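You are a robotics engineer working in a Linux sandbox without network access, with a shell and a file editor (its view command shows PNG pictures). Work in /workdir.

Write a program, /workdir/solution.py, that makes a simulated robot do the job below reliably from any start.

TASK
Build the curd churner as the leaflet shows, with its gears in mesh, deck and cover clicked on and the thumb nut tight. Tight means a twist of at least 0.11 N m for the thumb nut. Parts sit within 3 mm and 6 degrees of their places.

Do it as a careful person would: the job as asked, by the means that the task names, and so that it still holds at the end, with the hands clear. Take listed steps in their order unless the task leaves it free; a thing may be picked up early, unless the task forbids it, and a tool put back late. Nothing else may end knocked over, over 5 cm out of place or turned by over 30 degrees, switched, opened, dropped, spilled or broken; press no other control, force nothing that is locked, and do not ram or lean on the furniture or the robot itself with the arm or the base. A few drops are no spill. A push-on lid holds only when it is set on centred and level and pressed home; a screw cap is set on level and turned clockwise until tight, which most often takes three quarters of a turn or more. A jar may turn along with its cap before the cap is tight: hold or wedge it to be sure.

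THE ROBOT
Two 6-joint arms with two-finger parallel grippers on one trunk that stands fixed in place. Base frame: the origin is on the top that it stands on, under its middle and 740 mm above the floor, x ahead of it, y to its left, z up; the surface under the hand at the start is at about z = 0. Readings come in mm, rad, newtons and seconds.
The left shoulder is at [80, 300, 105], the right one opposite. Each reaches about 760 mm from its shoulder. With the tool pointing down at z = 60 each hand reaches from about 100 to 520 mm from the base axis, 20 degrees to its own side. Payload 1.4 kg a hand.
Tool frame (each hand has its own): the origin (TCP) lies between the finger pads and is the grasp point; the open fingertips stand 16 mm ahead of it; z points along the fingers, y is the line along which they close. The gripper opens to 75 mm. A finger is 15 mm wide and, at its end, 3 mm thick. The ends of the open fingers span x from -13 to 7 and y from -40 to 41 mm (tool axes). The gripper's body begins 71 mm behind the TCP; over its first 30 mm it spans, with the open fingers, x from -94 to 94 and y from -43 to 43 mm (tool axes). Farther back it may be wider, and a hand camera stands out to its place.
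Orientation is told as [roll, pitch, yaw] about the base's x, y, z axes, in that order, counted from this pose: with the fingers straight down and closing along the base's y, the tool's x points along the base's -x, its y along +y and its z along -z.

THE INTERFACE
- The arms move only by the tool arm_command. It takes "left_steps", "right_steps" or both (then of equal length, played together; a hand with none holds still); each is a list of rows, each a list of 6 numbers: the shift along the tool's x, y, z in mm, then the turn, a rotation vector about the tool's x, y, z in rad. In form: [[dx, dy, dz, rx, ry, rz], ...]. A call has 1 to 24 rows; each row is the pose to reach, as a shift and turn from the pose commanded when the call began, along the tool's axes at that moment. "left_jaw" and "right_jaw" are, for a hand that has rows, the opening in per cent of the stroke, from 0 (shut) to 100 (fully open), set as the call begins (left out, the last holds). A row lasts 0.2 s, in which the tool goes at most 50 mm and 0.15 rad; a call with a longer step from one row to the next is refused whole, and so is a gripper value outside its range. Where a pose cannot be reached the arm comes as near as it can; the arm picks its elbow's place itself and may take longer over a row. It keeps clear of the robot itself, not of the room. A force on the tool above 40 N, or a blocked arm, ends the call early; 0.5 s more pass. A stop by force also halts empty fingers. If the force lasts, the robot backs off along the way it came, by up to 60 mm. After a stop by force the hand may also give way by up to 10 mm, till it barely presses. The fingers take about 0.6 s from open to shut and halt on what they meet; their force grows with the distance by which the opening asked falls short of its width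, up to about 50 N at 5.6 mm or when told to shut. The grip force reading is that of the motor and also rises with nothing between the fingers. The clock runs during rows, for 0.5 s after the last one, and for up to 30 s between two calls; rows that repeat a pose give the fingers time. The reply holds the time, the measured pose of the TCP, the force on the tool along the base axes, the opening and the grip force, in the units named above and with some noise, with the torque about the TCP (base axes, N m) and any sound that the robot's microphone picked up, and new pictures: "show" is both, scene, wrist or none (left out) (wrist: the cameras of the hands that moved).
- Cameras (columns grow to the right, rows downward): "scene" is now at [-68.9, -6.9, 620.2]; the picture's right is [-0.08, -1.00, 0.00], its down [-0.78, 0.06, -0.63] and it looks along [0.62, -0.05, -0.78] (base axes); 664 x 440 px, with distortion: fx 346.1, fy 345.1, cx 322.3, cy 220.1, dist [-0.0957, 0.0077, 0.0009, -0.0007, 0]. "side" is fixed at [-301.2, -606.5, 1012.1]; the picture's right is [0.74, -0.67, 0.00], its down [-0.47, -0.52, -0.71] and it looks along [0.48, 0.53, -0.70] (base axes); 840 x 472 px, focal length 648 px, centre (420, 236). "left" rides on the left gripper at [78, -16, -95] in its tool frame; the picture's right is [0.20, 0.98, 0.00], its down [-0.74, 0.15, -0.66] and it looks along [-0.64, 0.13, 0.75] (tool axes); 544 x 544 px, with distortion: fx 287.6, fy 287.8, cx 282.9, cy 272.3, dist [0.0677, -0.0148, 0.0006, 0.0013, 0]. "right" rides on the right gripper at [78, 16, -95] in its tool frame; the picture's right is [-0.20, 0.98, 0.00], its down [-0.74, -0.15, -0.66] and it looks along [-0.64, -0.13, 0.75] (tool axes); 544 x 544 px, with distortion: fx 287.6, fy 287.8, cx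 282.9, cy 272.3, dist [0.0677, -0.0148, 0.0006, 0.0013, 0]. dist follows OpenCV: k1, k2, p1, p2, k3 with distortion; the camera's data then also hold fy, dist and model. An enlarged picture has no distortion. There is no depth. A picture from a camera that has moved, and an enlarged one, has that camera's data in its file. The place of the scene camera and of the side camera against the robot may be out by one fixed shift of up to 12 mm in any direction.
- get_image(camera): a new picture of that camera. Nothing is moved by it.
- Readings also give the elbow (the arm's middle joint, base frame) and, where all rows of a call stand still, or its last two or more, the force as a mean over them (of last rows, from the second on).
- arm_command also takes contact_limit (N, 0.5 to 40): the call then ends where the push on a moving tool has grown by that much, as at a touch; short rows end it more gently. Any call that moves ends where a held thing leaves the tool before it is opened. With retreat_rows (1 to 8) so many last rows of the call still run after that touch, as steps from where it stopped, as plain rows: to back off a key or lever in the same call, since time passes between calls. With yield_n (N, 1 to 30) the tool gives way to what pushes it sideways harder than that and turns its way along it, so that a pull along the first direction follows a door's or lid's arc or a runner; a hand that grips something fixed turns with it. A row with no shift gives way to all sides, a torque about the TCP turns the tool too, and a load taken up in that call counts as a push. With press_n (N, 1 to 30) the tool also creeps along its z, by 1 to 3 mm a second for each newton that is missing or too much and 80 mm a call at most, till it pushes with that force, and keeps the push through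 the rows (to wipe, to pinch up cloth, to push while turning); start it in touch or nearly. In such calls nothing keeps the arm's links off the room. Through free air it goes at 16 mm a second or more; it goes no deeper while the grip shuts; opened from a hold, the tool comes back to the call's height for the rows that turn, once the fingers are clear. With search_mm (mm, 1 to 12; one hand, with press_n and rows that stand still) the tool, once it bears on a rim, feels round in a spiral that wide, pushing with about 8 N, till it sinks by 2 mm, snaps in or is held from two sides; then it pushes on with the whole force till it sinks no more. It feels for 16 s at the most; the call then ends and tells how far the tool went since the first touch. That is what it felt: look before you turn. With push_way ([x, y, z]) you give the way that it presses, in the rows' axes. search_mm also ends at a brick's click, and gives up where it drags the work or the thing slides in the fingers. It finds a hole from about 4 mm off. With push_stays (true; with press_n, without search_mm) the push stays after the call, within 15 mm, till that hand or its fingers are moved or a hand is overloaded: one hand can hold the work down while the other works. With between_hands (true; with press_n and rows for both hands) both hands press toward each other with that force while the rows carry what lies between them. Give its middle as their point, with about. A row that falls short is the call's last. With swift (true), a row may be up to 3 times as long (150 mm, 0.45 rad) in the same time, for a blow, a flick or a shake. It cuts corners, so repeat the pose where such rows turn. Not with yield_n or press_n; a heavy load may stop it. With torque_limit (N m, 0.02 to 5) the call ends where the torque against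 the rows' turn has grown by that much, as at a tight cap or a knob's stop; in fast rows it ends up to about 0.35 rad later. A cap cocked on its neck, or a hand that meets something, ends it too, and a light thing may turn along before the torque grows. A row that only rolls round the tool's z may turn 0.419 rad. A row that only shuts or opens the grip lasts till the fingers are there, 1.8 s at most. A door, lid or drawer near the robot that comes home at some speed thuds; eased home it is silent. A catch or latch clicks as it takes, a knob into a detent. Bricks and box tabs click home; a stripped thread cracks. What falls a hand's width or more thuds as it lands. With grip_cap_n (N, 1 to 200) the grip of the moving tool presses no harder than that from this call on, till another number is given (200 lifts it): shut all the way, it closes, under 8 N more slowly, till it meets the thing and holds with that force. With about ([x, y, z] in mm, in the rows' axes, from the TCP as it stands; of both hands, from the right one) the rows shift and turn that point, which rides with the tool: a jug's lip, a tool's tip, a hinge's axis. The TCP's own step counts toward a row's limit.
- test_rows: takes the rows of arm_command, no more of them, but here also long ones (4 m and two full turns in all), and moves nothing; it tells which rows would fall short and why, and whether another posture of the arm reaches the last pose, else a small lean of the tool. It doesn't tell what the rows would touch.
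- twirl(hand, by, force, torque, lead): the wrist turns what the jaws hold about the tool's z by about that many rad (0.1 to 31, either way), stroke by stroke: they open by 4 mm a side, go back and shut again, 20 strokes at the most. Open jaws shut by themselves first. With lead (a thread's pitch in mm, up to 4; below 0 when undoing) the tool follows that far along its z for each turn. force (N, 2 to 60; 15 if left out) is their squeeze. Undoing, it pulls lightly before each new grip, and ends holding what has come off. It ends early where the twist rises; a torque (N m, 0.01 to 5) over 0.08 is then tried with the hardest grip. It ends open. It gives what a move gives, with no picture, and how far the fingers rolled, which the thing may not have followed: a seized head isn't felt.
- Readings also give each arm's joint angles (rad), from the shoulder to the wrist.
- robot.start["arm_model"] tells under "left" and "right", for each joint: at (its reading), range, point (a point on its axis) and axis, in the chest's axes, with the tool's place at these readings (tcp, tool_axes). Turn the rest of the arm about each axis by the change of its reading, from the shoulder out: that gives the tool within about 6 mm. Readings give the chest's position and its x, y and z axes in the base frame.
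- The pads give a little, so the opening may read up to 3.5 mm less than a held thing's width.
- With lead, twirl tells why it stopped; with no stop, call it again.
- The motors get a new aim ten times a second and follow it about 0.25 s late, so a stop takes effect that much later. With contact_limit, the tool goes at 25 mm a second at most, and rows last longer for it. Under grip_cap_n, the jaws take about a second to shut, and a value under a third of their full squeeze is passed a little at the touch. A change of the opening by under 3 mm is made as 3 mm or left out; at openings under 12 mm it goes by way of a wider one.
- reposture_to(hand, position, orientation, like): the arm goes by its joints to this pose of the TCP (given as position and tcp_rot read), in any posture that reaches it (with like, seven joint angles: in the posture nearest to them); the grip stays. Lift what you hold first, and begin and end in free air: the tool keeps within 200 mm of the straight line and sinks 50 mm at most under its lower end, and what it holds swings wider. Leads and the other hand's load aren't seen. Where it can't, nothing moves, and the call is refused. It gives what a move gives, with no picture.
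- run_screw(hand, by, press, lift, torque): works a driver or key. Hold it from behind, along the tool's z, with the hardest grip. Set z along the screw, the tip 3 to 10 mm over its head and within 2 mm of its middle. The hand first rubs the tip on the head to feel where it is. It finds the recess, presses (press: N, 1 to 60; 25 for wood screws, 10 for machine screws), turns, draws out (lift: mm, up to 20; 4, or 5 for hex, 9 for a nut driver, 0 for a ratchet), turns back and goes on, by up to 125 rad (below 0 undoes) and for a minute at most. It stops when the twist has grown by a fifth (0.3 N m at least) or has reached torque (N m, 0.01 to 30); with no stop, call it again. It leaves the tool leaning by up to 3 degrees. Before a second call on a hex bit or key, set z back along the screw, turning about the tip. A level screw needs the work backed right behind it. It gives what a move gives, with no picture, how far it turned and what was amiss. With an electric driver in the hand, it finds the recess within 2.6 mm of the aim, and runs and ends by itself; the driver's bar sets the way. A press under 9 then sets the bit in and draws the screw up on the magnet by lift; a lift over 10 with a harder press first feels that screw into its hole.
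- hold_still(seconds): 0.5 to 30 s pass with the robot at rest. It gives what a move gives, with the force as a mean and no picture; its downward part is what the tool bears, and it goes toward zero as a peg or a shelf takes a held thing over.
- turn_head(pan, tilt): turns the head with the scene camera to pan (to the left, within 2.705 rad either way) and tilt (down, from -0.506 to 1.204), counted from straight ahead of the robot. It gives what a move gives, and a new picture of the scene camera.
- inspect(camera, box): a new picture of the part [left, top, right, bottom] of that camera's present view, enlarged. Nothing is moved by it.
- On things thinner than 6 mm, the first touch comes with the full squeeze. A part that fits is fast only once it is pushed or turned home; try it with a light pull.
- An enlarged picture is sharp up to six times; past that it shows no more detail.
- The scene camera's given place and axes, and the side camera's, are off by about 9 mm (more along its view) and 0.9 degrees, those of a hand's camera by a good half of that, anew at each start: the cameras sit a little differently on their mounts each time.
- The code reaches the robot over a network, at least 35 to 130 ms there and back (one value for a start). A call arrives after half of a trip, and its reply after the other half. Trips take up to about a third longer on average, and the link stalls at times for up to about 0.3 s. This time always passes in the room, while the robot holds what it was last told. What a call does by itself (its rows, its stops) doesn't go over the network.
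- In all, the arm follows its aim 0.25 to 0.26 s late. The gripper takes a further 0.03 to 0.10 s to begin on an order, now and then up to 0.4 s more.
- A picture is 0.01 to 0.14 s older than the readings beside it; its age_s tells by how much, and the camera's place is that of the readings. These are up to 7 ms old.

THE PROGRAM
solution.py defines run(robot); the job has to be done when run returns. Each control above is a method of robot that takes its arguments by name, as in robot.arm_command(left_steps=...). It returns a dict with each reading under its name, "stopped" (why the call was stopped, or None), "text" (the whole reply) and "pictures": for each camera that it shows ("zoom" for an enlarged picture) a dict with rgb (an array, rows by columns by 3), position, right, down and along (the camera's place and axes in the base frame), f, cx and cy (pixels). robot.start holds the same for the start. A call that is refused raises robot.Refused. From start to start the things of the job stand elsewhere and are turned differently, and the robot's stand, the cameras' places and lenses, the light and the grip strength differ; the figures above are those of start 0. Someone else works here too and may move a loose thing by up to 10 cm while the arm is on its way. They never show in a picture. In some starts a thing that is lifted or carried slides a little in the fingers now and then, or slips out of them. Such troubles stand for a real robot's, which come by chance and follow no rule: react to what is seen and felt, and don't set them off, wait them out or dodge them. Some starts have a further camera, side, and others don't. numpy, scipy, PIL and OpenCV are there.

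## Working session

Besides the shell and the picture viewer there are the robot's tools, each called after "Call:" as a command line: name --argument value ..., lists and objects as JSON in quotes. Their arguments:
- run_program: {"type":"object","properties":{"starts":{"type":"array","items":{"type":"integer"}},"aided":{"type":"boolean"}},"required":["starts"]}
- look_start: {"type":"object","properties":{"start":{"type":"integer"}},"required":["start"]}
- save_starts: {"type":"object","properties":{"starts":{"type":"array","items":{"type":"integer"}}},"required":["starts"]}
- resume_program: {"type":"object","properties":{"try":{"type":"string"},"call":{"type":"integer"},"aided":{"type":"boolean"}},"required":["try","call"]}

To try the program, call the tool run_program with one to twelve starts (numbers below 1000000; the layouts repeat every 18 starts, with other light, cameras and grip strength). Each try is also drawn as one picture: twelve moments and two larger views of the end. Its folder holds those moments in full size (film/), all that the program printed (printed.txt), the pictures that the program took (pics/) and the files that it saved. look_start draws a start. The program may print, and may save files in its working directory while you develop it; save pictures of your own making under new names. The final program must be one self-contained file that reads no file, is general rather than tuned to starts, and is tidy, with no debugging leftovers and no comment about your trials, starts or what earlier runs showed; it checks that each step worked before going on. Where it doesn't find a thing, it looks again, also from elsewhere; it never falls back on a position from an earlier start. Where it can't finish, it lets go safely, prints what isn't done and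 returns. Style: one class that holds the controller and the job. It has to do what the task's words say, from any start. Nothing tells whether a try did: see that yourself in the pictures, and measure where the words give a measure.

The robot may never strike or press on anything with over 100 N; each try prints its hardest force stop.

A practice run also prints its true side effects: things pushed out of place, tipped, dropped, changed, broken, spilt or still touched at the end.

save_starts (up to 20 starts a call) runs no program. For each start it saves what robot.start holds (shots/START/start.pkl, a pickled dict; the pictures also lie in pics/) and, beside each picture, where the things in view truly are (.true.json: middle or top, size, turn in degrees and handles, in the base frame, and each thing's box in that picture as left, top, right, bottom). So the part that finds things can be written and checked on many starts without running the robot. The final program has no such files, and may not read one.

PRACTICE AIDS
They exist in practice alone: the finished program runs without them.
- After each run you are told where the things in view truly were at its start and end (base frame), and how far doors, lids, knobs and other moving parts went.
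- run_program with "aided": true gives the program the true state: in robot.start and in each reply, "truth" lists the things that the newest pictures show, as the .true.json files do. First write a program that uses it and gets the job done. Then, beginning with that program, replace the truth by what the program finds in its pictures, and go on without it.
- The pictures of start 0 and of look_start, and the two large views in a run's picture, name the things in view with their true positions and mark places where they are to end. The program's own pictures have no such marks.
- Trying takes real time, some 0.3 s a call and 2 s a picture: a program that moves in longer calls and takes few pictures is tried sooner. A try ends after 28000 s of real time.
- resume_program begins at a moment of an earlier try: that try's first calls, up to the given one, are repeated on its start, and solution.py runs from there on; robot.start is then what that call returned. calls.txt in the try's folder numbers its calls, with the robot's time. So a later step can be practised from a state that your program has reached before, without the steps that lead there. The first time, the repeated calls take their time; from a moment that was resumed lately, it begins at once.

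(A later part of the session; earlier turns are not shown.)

Call:
run_program --starts '[145,146,147,148,149,150,151,155,157,159,160,161]'

```text
start 145: the program ran to its end; ended at 938 s after 558 calls; force stops 0; side effects: none; picture: runs/055_start145/film.png
truly, at the start (base frame, mm): churner beater middle [286.0, 263.0, 51.0], turned 52.0 degrees; small gear middle [212.0, -103.0, 13.0], turned 63.0 degrees; churner beater middle [227.0, 7.0, 51.0], turned 138.0 degrees; small gear middle [210.0, -318.0, 9.0], turned -63.0 degrees; big gear middle [201.0, -232.0, 27.0], turned -39.0 degrees; churner crank middle [186.0, 205.0, 15.0], turned -58.0 degrees; gear deck middle [466.0, -39.0, 43.0], turned 93.0 degrees; gear cover middle [467.0, -204.0, 18.0], turned 6.0 degrees; thumb nut middle [480.0, -292.0, 17.0], turned 130.0 degrees; churner jar middle [345.0, -10.0, 44.0], turned -90.0 degrees; blue stock tumbler middle [585.0, 525.0, 45.0], turned 90.0 degrees; churner work board middle [375.0, -10.0, 12.0], turned -90.0 degrees; yellow stock tumbler middle [685.0, 455.0, 45.0], turned 90.0 degrees; purple stock tumbler middle [680.0, -475.0, 45.0], turned 90.0 degrees; churner leaflet middle [645.0, -37.0, 133.0], turned -88.0 degrees; green stock tumbler middle [670.0, 540.0, 45.0], turned 90.0 degrees
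truly, at the end (base frame, mm): churner beater middle [328.0, 9.0, 58.0], turned -18.0 degrees; small gear middle [364.0, 8.0, 92.0], turned -75.0 degrees; churner beater middle [364.0, 8.0, 58.0], turned -165.0 degrees; small gear middle [328.0, 9.0, 92.0], turned -108.0 degrees; big gear middle [346.0, -26.0, 106.0], turned 89.0 degrees; churner crank middle [345.0, -51.0, 131.0], turned -93.0 degrees; gear deck middle [346.0, -12.0, 107.0], turned -91.0 degrees; gear cover middle [346.0, -12.0, 108.0], turned -91.0 degrees; thumb nut middle [345.0, -26.0, 137.0], turned 159.0 degrees
The churner is built and its thumb nut is tight.
calls 558 real 1676

start 146: the program ran to its end; ended at 1177 s after 652 calls; force stops 0; side effects: none; picture: runs/055_start146/film.png
truly, at the start (base frame, mm): churner beater middle [148.0, 363.0, 12.0], turned 119.0 degrees; small gear middle [236.0, -207.0, 18.0], turned 30.0 degrees; churner beater middle [232.0, 435.0, 51.0], turned 140.0 degrees; small gear middle [299.0, -261.0, 18.0], turned -144.0 degrees; big gear middle [208.0, -58.0, 28.0], turned 45.0 degrees; churner crank middle [233.0, 142.0, 24.0], turned 45.0 degrees; gear deck middle [458.0, 258.0, 43.0], turned -111.0 degrees; gear cover middle [475.0, -2.0, 18.0], turned -104.0 degrees; thumb nut middle [362.0, -170.0, 17.0], turned 178.0 degrees; churner jar middle [345.0, 90.0, 44.0], turned -90.0 degrees; churner work board middle [375.0, 90.0, 12.0], turned -90.0 degrees; purple stock tumbler middle [680.0, -375.0, 45.0], turned 90.0 degrees; churner leaflet middle [648.0, 90.0, 133.0], turned -90.0 degrees; red stock tumbler middle [675.0, -460.0, 45.0], turned 90.0 degrees; blue stock tumbler middle [585.0, 625.0, 45.0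], turned 90.0 degrees; yellow stock tumbler middle [685.0, 555.0, 45.0], turned 90.0 degrees
truly, at the end (base frame, mm): churner beater middle [327.0, 107.0, 58.0], turned 13.0 degrees; small gear middle [362.0, 108.0, 92.0], turned 105.0 degrees; churner beater middle [363.0, 107.0, 58.0], turned 17.0 degrees; small gear middle [327.0, 107.0, 92.0], turned -81.0 degrees; big gear middle [345.0, 73.0, 106.0], turned 149.0 degrees; churner crank middle [345.0, 48.0, 131.0], turned -89.0 degrees; gear deck middle [345.0, 87.0, 107.0], turned -90.0 degrees; gear cover middle [345.0, 87.0, 108.0], turned -90.0 degrees; thumb nut middle [345.0, 73.0, 137.0], turned -136.0 degrees
Trying again: the thumb nut is not where it was.
The churner is built and its thumb nut is tight.
calls 652 real 1904

start 147: the program ran to its end; ended at 1080 s after 669 calls; force stops 0; side effects: none; picture: runs/055_start147/film.png
truly, at the start (base frame, mm): churner beater middle [150.0, 149.0, 12.0], turned 54.0 degrees; small gear middle [229.0, -276.0, 18.0], turned -115.0 degrees; churner beater middle [149.0, 239.0, 16.0], turned -93.0 degrees; small gear middle [261.0, -53.0, 18.0], turned -94.0 degrees; big gear middle [231.0, -201.0, 32.0], turned -161.0 degrees; churner crank middle [301.0, 244.0, 24.0], turned 177.0 degrees; gear deck middle [472.0, 98.0, 43.0], turned 12.0 degrees; gear cover middle [431.0, -210.0, 18.0], turned -80.0 degrees; thumb nut middle [357.0, -319.0, 17.0], turned 26.0 degrees; churner jar middle [345.0, -10.0, 44.0], turned -90.0 degrees; blue stock tumbler middle [585.0, 525.0, 45.0], turned 90.0 degrees; churner work board middle [375.0, -10.0, 12.0], turned -90.0 degrees; yellow stock tumbler middle [685.0, 455.0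, 45.0], turned 90.0 degrees; purple stock tumbler middle [680.0, -475.0, 45.0], turned 90.0 degrees; green stock tumbler middle [670.0, 540.0, 45.0], turned 90.0 degrees; churner leaflet middle [648.0, -10.0, 133.0], turned -90.0 degrees
truly, at the end (base frame, mm): churner beater middle [364.0, 6.0, 58.0], turned 90.0 degrees; small gear middle [364.0, 6.0, 92.0], turned 1.0 degrees; churner beater middle [328.0, 6.0, 58.0], turned 115.0 degrees; small gear middle [328.0, 6.0, 92.0], turned -64.0 degrees; big gear middle [346.0, -28.0, 106.0], turned -150.0 degrees; churner crank middle [346.0, -54.0, 131.0], turned -88.0 degrees; gear deck middle [346.0, -15.0, 107.0], turned -90.0 degrees; gear cover middle [346.0, -15.0, 108.0], turned -90.0 degrees; thumb nut middle [346.0, -29.0, 137.0], turned 70.0 degrees
The churner is built and its thumb nut is tight.
calls 669 real 1932

start 148: the program ran to its end; ended at 1139 s after 644 calls; force stops 0; side effects: none; picture: runs/055_start148/film.png
truly, at the start (base frame, mm): churner beater middle [96.0, 84.0, 12.0], turned 81.0 degrees; small gear middle [221.0, 172.0, 18.0], turned -143.0 degrees; churner beater middle [252.0, 488.0, 12.0], turned 179.0 degrees; small gear middle [147.0, -177.0, 9.0], turned -175.0 degrees; big gear middle [177.0, 9.0, 32.0], turned 12.0 degrees; churner crank middle [209.0, 363.0, 24.0], turned 178.0 degrees; gear deck middle [376.0, 252.0, 43.0], turned 73.0 degrees; gear cover middle [410.0, -93.0, 18.0], turned -72.0 degrees; thumb nut middle [383.0, -213.0, 17.0], turned -151.0 degrees; purple stock tumbler middle [630.0, -425.0, 45.0], turned 90.0 degrees; churner work board middle [325.0, 40.0, 12.0], turned -90.0 degrees; churner jar middle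 [295.0, 40.0, 44.0], turned -90.0 degrees; churner leaflet middle [597.0, 67.0, 133.0], turned -91.0 degrees; blue stock tumbler middle [535.0, 575.0, 45.0], turned 90.0 degrees; red stock tumbler middle [625.0, -510.0, 45.0], turned 90.0 degrees; yellow stock tumbler middle [635.0, 505.0, 45.0], turned 90.0 degrees
truly, at the end (base frame, mm): churner beater middle [277.0, 56.0, 58.0], turned 103.0 degrees; small gear middle [313.0, 56.0, 92.0], turned 167.0 degrees; churner beater middle [313.0, 56.0, 58.0], turned -14.0 degrees; small gear middle [277.0, 56.0, 92.0], turned -167.0 degrees; big gear middle [295.0, 22.0, 106.0], turned 31.0 degrees; churner crank middle [294.0, -3.0, 131.0], turned -91.0 degrees; gear deck middle [295.0, 36.0, 107.0], turned -90.0 degrees; gear cover middle [295.0, 36.0, 108.0], turned -91.0 degrees; thumb nut middle [295.0, 22.0, 137.0], turned -98.0 degrees
Trying again: the thumb nut is not where it was.
The churner is built and its thumb nut is tight.
calls 644 real 1845

start 149: the program ran to its end; ended at 945 s after 559 calls; force stops 0; side effects: none; picture: runs/055_start149/film.png
truly, at the start (base frame, mm): churner beater middle [242.0, 272.0, 51.0], turned -122.0 degrees; small gear middle [234.0, -253.0, 18.0], turned -54.0 degrees; churner beater middle [248.0, 94.0, 51.0], turned 28.0 degrees; small gear middle [297.0, -354.0, 18.0], turned -119.0 degrees; big gear middle [200.0, -33.0, 27.0], turned 124.0 degrees; churner crank middle [200.0, 189.0, 15.0], turned -109.0 degrees; gear deck middle [472.0, -57.0, 43.0], turned 107.0 degrees; gear cover middle [403.0, -214.0, 18.0], turned 86.0 degrees; thumb nut middle [487.0, -250.0, 17.0], turned 171.0 degrees; churner jar middle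 [345.0, -10.0, 44.0], turned -90.0 degrees; blue stock tumbler middle [585.0, 525.0, 45.0], turned 90.0 degrees; churner work board middle [375.0, -10.0, 12.0], turned -90.0 degrees; yellow stock tumbler middle [685.0, 455.0, 45.0], turned 90.0 degrees; purple stock tumbler middle [680.0, -475.0, 45.0], turned 90.0 degrees; green stock tumbler middle [670.0, 540.0, 45.0], turned 90.0 degrees; churner leaflet middle [650.0, -3.0, 133.0], turned -90.0 degrees
truly, at the end (base frame, mm): churner beater middle [365.0, 7.0, 58.0], turned 137.0 degrees; small gear middle [329.0, 8.0, 92.0], turned -16.0 degrees; churner beater middle [329.0, 7.0, 58.0], turned -16.0 degrees; small gear middle [365.0, 7.0, 92.0], turned -41.0 degrees; big gear middle [347.0, -27.0, 106.0], turned 30.0 degrees; churner crank middle [346.0, -53.0, 131.0], turned -92.0 degrees; gear deck middle [347.0, -13.0, 107.0], turned -91.0 degrees; gear cover middle [347.0, -13.0, 108.0], turned -91.0 degrees; thumb nut middle [346.0, -27.0, 137.0], turned -161.0 degrees
The churner is built and its thumb nut is tight.
calls 559 real 1748

start 150: the program ran to its end; ended at 953 s after 546 calls; force stops 0; side effects: none; picture: runs/055_start150/film.png
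truly, at the start (base frame, mm): churner beater middle [235.0, -100.0, 51.0], turned -60.0 degrees; small gear middle [310.0, -366.0, 18.0], turned 56.0 degrees; churner beater middle [248.0, 269.0, 51.0], turned -117.0 degrees; small gear middle [217.0, -235.0, 14.0], turned 61.0 degrees; big gear middle [229.0, -340.0, 32.0], turned 86.0 degrees; churner crank middle [293.0, 362.0, 24.0], turned -34.0 degrees; gear deck middle [467.0, 153.0, 43.0], turned 77.0 degrees; gear cover middle [464.0, -223.0, 18.0], turned 9.0 degrees; thumb nut middle [476.0, -358.0, 17.0], turned -52.0 degrees; churner jar middle [345.0, -10.0, 44.0], turned -90.0 degrees; blue stock tumbler middle [585.0, 525.0, 45.0], turned 90.0 degrees; churner work board middle [375.0, -10.0, 12.0], turned -90.0 degrees; yellow stock tumbler middle [685.0, 455.0, 45.0], turned 90.0 degrees; purple stock tumbler middle [680.0, -475.0, 45.0], turned 90.0 degrees; green stock tumbler middle [670.0, 540.0, 45.0], turned 90.0 degrees; churner leaflet middle [648.0, -10.0, 133.0], turned -90.0 degrees
truly, at the end (base frame, mm): churner beater middle [329.0, 4.0, 58.0], turned -17.0 degrees; small gear middle [365.0, 3.0, 92.0], turned 76.0 degrees; churner beater middle [365.0, 3.0, 58.0], turned 166.0 degrees; small gear middle [329.0, 4.0, 92.0], turned -18.0 degrees; big gear middle [346.0, -31.0, 106.0], turned 89.0 degrees; churner crank middle [345.0, -56.0, 131.0], turned -93.0 degrees; gear deck middle [346.0, -17.0, 107.0], turned -91.0 degrees; gear cover middle [346.0, -17.0, 108.0], turned -91.0 degrees; thumb nut middle [346.0, -31.0, 137.0], turned 24.0 degrees
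The churner is built and its thumb nut is tight.
calls 546 real 1646

start 151: the program ran to its end; ended at 662 s after 403 calls; force stops 0; side effects: none; picture: runs/055_start151/film.png
truly, at the start (base frame, mm): churner beater middle [154.0, 70.0, 12.0], turned -93.0 degrees; small gear middle [195.0, -157.0, 9.0], turned 101.0 degrees; churner beater middle [303.0, 313.0, 51.0], turned -120.0 degrees; small gear middle [242.0, -328.0, 18.0], turned 106.0 degrees; big gear middle [185.0, -73.0, 23.0], turned -42.0 degrees; churner crank middle [192.0, 222.0, 15.0], turned 54.0 degrees; gear deck middle [425.0, 160.0, 43.0], turned -90.0 degrees; gear cover middle [408.0, -174.0, 18.0], turned 29.0 degrees; thumb nut middle [459.0, -304.0, 17.0], turned -56.0 degrees; churner jar middle [345.0, -10.0, 44.0], turned -90.0 degrees; blue stock tumbler middle [585.0, 525.0, 45.0], turned 90.0 degrees; churner work board middle [375.0, -10.0, 12.0], turned -90.0 degrees; yellow stock tumbler middle [685.0, 455.0, 45.0], turned 90.0 degrees; purple stock tumbler middle [680.0, -475.0, 45.0], turned 90.0 degrees; green stock tumbler middle [670.0, 540.0, 45.0], turned 90.0 degrees; churner leaflet middle [646.0, 4.0, 133.0], turned -92.0 degrees
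truly, at the end (base frame, mm): churner beater middle [327.0, 10.0, 58.0], turned -77.0 degrees; small gear middle [363.0, 10.0, 92.0], turned 167.0 degrees; churner beater middle [363.0, 10.0, 58.0], turned 167.0 degrees; small gear middle [327.0, 10.0, 92.0], turned -167.0 degrees; big gear middle [345.0, -24.0, 106.0], turned -90.0 degrees; churner crank middle [198.0, 222.0, 15.0], turned 51.0 degrees; gear deck middle [345.0, -10.0, 107.0], turned -90.0 degrees; gear cover middle [345.0, -10.0, 108.0], turned -90.0 degrees; thumb nut middle [459.0, -304.0, 17.0], turned -56.0 degrees; churner jar middle [345.0, -10.0, 44.0], turned -90.0 degrees; churner work board middle [375.0, -10.0, 12.0], turned -90.0 degrees
Trying again: stopped in row 4 (left hand): the held thing left the tool; the commanded pose is now the measured one.
Trying again: there is no clear way for the left hand.
Trying again: there is no clear way for the left hand.
e 40, in quota
    if step.n>=QUOTA: raise ZeroDivisionError('quota')
                      ^^^^^^^^^^^^^^^^^^^^^^^^^^^^^^^^
ZeroDivisionError: quota

calls 403 real 985

start 155: the program ran to its end; ended at 943 s after 574 calls; force stops 0; side effects: none; picture: runs/055_start155/film.png
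truly, at the start (base frame, mm): churner beater middle [192.0, 105.0, 42.0], turned 139.0 degrees; small gear middle [209.0, -210.0, 9.0], turned 79.0 degrees; churner beater middle [304.0, 229.0, 51.0], turned -2.0 degrees; small gear middle [234.0, -88.0, 18.0], turned -132.0 degrees; big gear middle [216.0, 12.0, 30.0], turned -31.0 degrees; churner crank middle [194.0, 344.0, 15.0], turned 42.0 degrees; gear deck middle [442.0, 275.0, 43.0], turned -91.0 degrees; gear cover middle [353.0, -85.0, 18.0], turned -28.0 degrees; thumb nut middle [406.0, -234.0, 17.0], turned 20.0 degrees; churner jar middle [345.0, 90.0, 44.0], turned -90.0 degrees; churner work board middle [375.0, 90.0, 12.0], turned -90.0 degrees; purple stock tumbler middle [680.0, -375.0, 45.0], turned 90.0 degrees; churner leaflet middle [652.0, 80.0, 133.0], turned -90.0 degrees; red stock tumbler middle [675.0, -460.0, 45.0], turned 90.0 degrees; blue stock tumbler middle [585.0, 625.0, 45.0], turned 90.0 degrees; yellow stock tumbler middle [685.0, 555.0, 45.0], turned 90.0 degrees
truly, at the end (base frame, mm): churner beater middle [363.0, 107.0, 58.0], turned 106.0 degrees; small gear middle [327.0, 108.0, 92.0], turned 102.0 degrees; churner beater middle [328.0, 108.0, 58.0], turned -78.0 degrees; small gear middle [363.0, 107.0, 92.0], turned -73.0 degrees; big gear middle [345.0, 73.0, 106.0], turned 88.0 degrees; churner crank middle [343.0, 48.0, 131.0], turned -94.0 degrees; gear deck middle [345.0, 87.0, 107.0], turned -91.0 degrees; gear cover middle [345.0, 87.0, 108.0], turned -91.0 degrees; thumb nut middle [345.0, 73.0, 137.0], turned 65.0 degrees
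The churner is built and its thumb nut is tight.
calls 574 real 1697

start 157: the program ran to its end; ended at 1147 s after 633 calls; force stops 0; side effects: none; picture: runs/055_start157/film.png
truly, at the start (base frame, mm): churner beater middle [290.0, 353.0, 51.0], turned -20.0 degrees; small gear middle [215.0, -191.0, 14.0], turned -141.0 degrees; churner beater middle [234.0, -115.0, 51.0], turned 57.0 degrees; small gear middle [247.0, -369.0, 18.0], turned -138.0 degrees; big gear middle [242.0, -29.0, 32.0], turned 111.0 degrees; churner crank middle [232.0, 247.0, 24.0], turned -82.0 degrees; gear deck middle [390.0, 150.0, 43.0], turned 28.0 degrees; gear cover middle [436.0, -151.0, 18.0], turned -80.0 degrees; thumb nut middle [452.0, -280.0, 17.0], turned -108.0 degrees; churner jar middle [345.0, -10.0, 44.0], turned -90.0 degrees; blue stock tumbler middle [585.0, 525.0, 45.0], turned 90.0 degrees; churner work board middle [375.0, -10.0, 12.0], turned -90.0 degrees; yellow stock tumbler middle [685.0, 455.0, 45.0], turned 90.0 degrees; purple stock tumbler middle [680.0, -475.0, 45.0], turned 90.0 degrees; churner leaflet middle [639.0, -11.0, 133.0], turned -90.0 degrees; green stock tumbler middle [670.0, 540.0, 45.0], turned 90.0 degrees
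truly, at the end (base frame, mm): churner beater middle [359.0, 12.0, 58.0], turned -97.0 degrees; small gear middle [323.0, 8.0, 92.0], turned 13.0 degrees; churner beater middle [323.0, 8.0, 58.0], turned 109.0 degrees; small gear middle [359.0, 12.0, 92.0], turned -101.0 degrees; big gear middle [345.0, -24.0, 106.0], turned 157.0 degrees; churner crank middle [349.0, -49.0, 131.0], turned -82.0 degrees; gear deck middle [344.0, -10.0, 107.0], turned -83.0 degrees; gear cover middle [344.0, -10.0, 108.0], turned -83.0 degrees; thumb nut middle [345.0, -24.0, 137.0], turned -58.0 degrees
Trying again: the deck is not seen in the hand.
Trying again: the deck is not where it was.
The churner is built and its thumb nut is tight.
calls 633 real 1911

start 159: the program ran to its end; ended at 1169 s after 672 calls; force stops 0; side effects: none; picture: runs/055_start159/film.png
truly, at the start (base frame, mm): churner beater middle [236.0, 192.0, 51.0], turned 50.0 degrees; small gear middle [302.0, -290.0, 18.0], turned 177.0 degrees; churner beater middle [164.0, 328.0, 16.0], turned 83.0 degrees; small gear middle [197.0, -78.0, 9.0], turned -130.0 degrees; big gear middle [261.0, -349.0, 32.0], turned 176.0 degrees; churner crank middle [321.0, 357.0, 24.0], turned -140.0 degrees; gear deck middle [372.0, 154.0, 43.0], turned -79.0 degrees; gear cover middle [481.0, -29.0, 18.0], turned -83.0 degrees; thumb nut middle [447.0, -356.0, 17.0], turned 0.0 degrees; churner jar middle [345.0, -10.0, 44.0], turned -90.0 degrees; blue stock tumbler middle [585.0, 525.0, 45.0], turned 90.0 degrees; churner work board middle [375.0, -10.0, 12.0], turned -90.0 degrees; yellow stock tumbler middle [685.0, 455.0, 45.0], turned 90.0 degrees; purple stock tumbler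 middle [680.0, -475.0, 45.0], turned 90.0 degrees; green stock tumbler middle [670.0, 540.0, 45.0], turned 90.0 degrees; churner leaflet middle [648.0, -10.0, 133.0], turned -90.0 degrees
truly, at the end (base frame, mm): churner beater middle [364.0, 8.0, 58.0], turned -13.0 degrees; small gear middle [364.0, 9.0, 92.0], turned 167.0 degrees; churner beater middle [328.0, 9.0, 58.0], turned -168.0 degrees; small gear middle [328.0, 9.0, 92.0], turned -168.0 degrees; big gear middle [346.0, -26.0, 106.0], turned -146.0 degrees; churner crank middle [347.0, -51.0, 131.0], turned -88.0 degrees; gear deck middle [346.0, -12.0, 107.0], turned -90.0 degrees; gear cover middle [346.0, -12.0, 108.0], turned -90.0 degrees; thumb nut middle [346.0, -26.0, 137.0], turned 59.0 degrees
Trying again: the big gear is not where it was.
Trying again: stopped in row 7 (left hand): the held thing left the tool; the commanded pose is now the measured one.
Trying again: the crank cannot be put in place as it is held.
The churner is built and its thumb nut is tight.
calls 672 real 1966

start 160: the program ran to its end; ended at 911 s after 564 calls; force stops 0; side effects: none; picture: runs/055_start160/film.png
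truly, at the start (base frame, mm): churner beater middle [198.0, 139.0, 42.0], turned 101.0 degrees; small gear middle [199.0, 284.0, 9.0], turned 156.0 degrees; churner beater middle [259.0, 255.0, 51.0], turned -157.0 degrees; small gear middle [200.0, 56.0, 9.0], turned 32.0 degrees; big gear middle [217.0, -192.0, 30.0], turned -64.0 degrees; churner crank middle [216.0, 422.0, 22.0], turned -126.0 degrees; gear deck middle [389.0, 311.0, 43.0], turned 179.0 degrees; gear cover middle [391.0, -91.0, 18.0], turned -148.0 degrees; thumb nut middle [386.0, -243.0, 17.0], turned 41.0 degrees; churner jar middle [345.0, 90.0, 44.0], turned -90.0 degrees; churner work board middle [375.0, 90.0, 12.0], turned -90.0 degrees; purple stock tumbler middle [680.0, -375.0, 45.0], turned 90.0 degrees; churner leaflet middle [646.0, 86.0, 133.0], turned -90.0 degrees; red stock tumbler middle [675.0, -460.0, 45.0], turned 90.0 degrees; blue stock tumbler middle [585.0, 625.0, 45.0], turned 90.0 degrees; yellow stock tumbler middle [685.0, 555.0, 45.0], turned 90.0 degrees
truly, at the end (base frame, mm): churner beater middle [329.0, 106.0, 58.0], turned 71.0 degrees; small gear middle [329.0, 106.0, 92.0], turned -20.0 degrees; churner beater middle [366.0, 105.0, 58.0], turned 135.0 degrees; small gear middle [365.0, 106.0, 92.0], turned 45.0 degrees; big gear middle [347.0, 72.0, 106.0], turned 33.0 degrees; churner crank middle [348.0, 46.0, 131.0], turned -89.0 degrees; gear deck middle [347.0, 86.0, 107.0], turned -91.0 degrees; gear cover middle [347.0, 86.0, 108.0], turned -91.0 degrees; thumb nut middle [347.0, 72.0, 137.0], turned 101.0 degrees
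The churner is built and its thumb nut is tight.
calls 564 real 1632

start 161: the program ran to its end; ended at 1369 s after 724 calls; force stops 0; side effects: none; picture: runs/055_start161/film.png
truly, at the start (base frame, mm): churner beater middle [258.0, 289.0, 51.0], turned -93.0 degrees; small gear middle [161.0, -37.0, 9.0], turned 167.0 degrees; churner beater middle [154.0, 55.0, 42.0], turned 55.0 degrees; small gear middle [247.0, 126.0, 18.0], turned -4.0 degrees; big gear middle [212.0, -200.0, 32.0], turned -178.0 degrees; churner crank middle [154.0, 275.0, 15.0], turned -79.0 degrees; gear deck middle [355.0, 237.0, 43.0], turned 113.0 degrees; gear cover middle [364.0, -150.0, 18.0], turned 88.0 degrees; thumb nut middle [353.0, -302.0, 17.0], turned 92.0 degrees; purple stock tumbler middle [630.0, -425.0, 45.0], turned 90.0 degrees; churner work board middle [325.0, 40.0, 12.0], turned -90.0 degrees; churner jar middle [295.0, 40.0, 44.0], turned -90.0 degrees; blue stock tumbler middle [535.0, 575.0, 45.0], turned 90.0 degrees; churner leaflet middle [598.0, 40.0, 133.0], turned -90.0 degrees; red stock tumbler middle [625.0, -510.0, 45.0], turned 90.0 degrees; yellow stock tumbler middle [635.0, 505.0, 45.0], turned 90.0 degrees
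truly, at the end (base frame, mm): churner beater middle [277.0, 60.0, 58.0], turned -165.0 degrees; small gear middle [313.0, 60.0, 92.0], turned 136.0 degrees; churner beater middle [313.0, 60.0, 58.0], turned 49.0 degrees; small gear middle [277.0, 60.0, 92.0], turned 14.0 degrees; big gear middle [296.0, 26.0, 106.0], turned 148.0 degrees; churner crank middle [142.0, 269.0, 7.0], turned 129.0 degrees; gear deck middle [295.0, 40.0, 107.0], turned -88.0 degrees; gear cover middle [295.0, 40.0, 108.0], turned -88.0 degrees; thumb nut middle [353.0, -302.0, 17.0], turned 92.0 degrees
Trying again: the deck is not where it was.
Trying again: stopped in row 8 (left hand): the held thing left the tool; the commanded pose is now the measured one.
Trying again: stopped in row 9 (right hand): the held thing left the tool; the commanded pose is now the measured one.
Trying again: the crank is not found.
Trying again: the crank is not found.
e 40, in quota
    if step.n>=QUOTA: raise ZeroDivisionError('quota')
                      ^^^^^^^^^^^^^^^^^^^^^^^^^^^^^^^^
ZeroDivisionError: quota

calls 724 real 1721
```

```bash
cd /workdir && cp final_054.py solution.py && wc -l job.py plan.py find.py shapes.py kin.py vis.py final.py && ls runs/055_start151 runs/055_start161 | head -60
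```

```text
   993 job.py
   199 plan.py
   289 find.py
   141 shapes.py
   133 kin.py
   287 vis.py
  2036 final.py
  4078 total
runs/055_start151:
calls.txt
film
film.png
log.txt
o001_fingers.jpg
o002_fingers.jpg
o003_survey.jpg
o004_world.jpg
o005_world.jpg
o006_world.jpg
o007_world.jpg
o008_world.jpg
o009_world.jpg
o010_look.jpg
o011_look.jpg
o012_grip.jpg
o013_grip.jpg
o014_look.jpg
o015_grip.jpg
o016_look.jpg
o017_look.jpg
o018_seat.jpg
o019_look.jpg
o020_look.jpg
o021_grip.jpg
o022_look.jpg
o023_look.jpg
o024_grip.jpg
o025_grip.jpg
o026_look.jpg
o027_grip.jpg
o028_look.jpg
o029_look.jpg
o030_seat.jpg
o031_look.jpg
o032_look.jpg
o033_grip.jpg
o034_grip.jpg
o035_look.jpg
o036_grip.jpg
o037_look.jpg
o038_look.jpg
o039_seat.jpg
o040_look.jpg
o041_look.jpg
o042_grip.jpg
o043_grip.jpg
o044_look.jpg
o045_look.jpg
o046_seat.jpg
o047_look.jpg
o048_look.jpg
o049_grip.jpg
o050_grip.jpg
o051_look.jpg
o052_look.jpg
o053_seat.jpg
o054_look.jpg
o055_look.jpg
```

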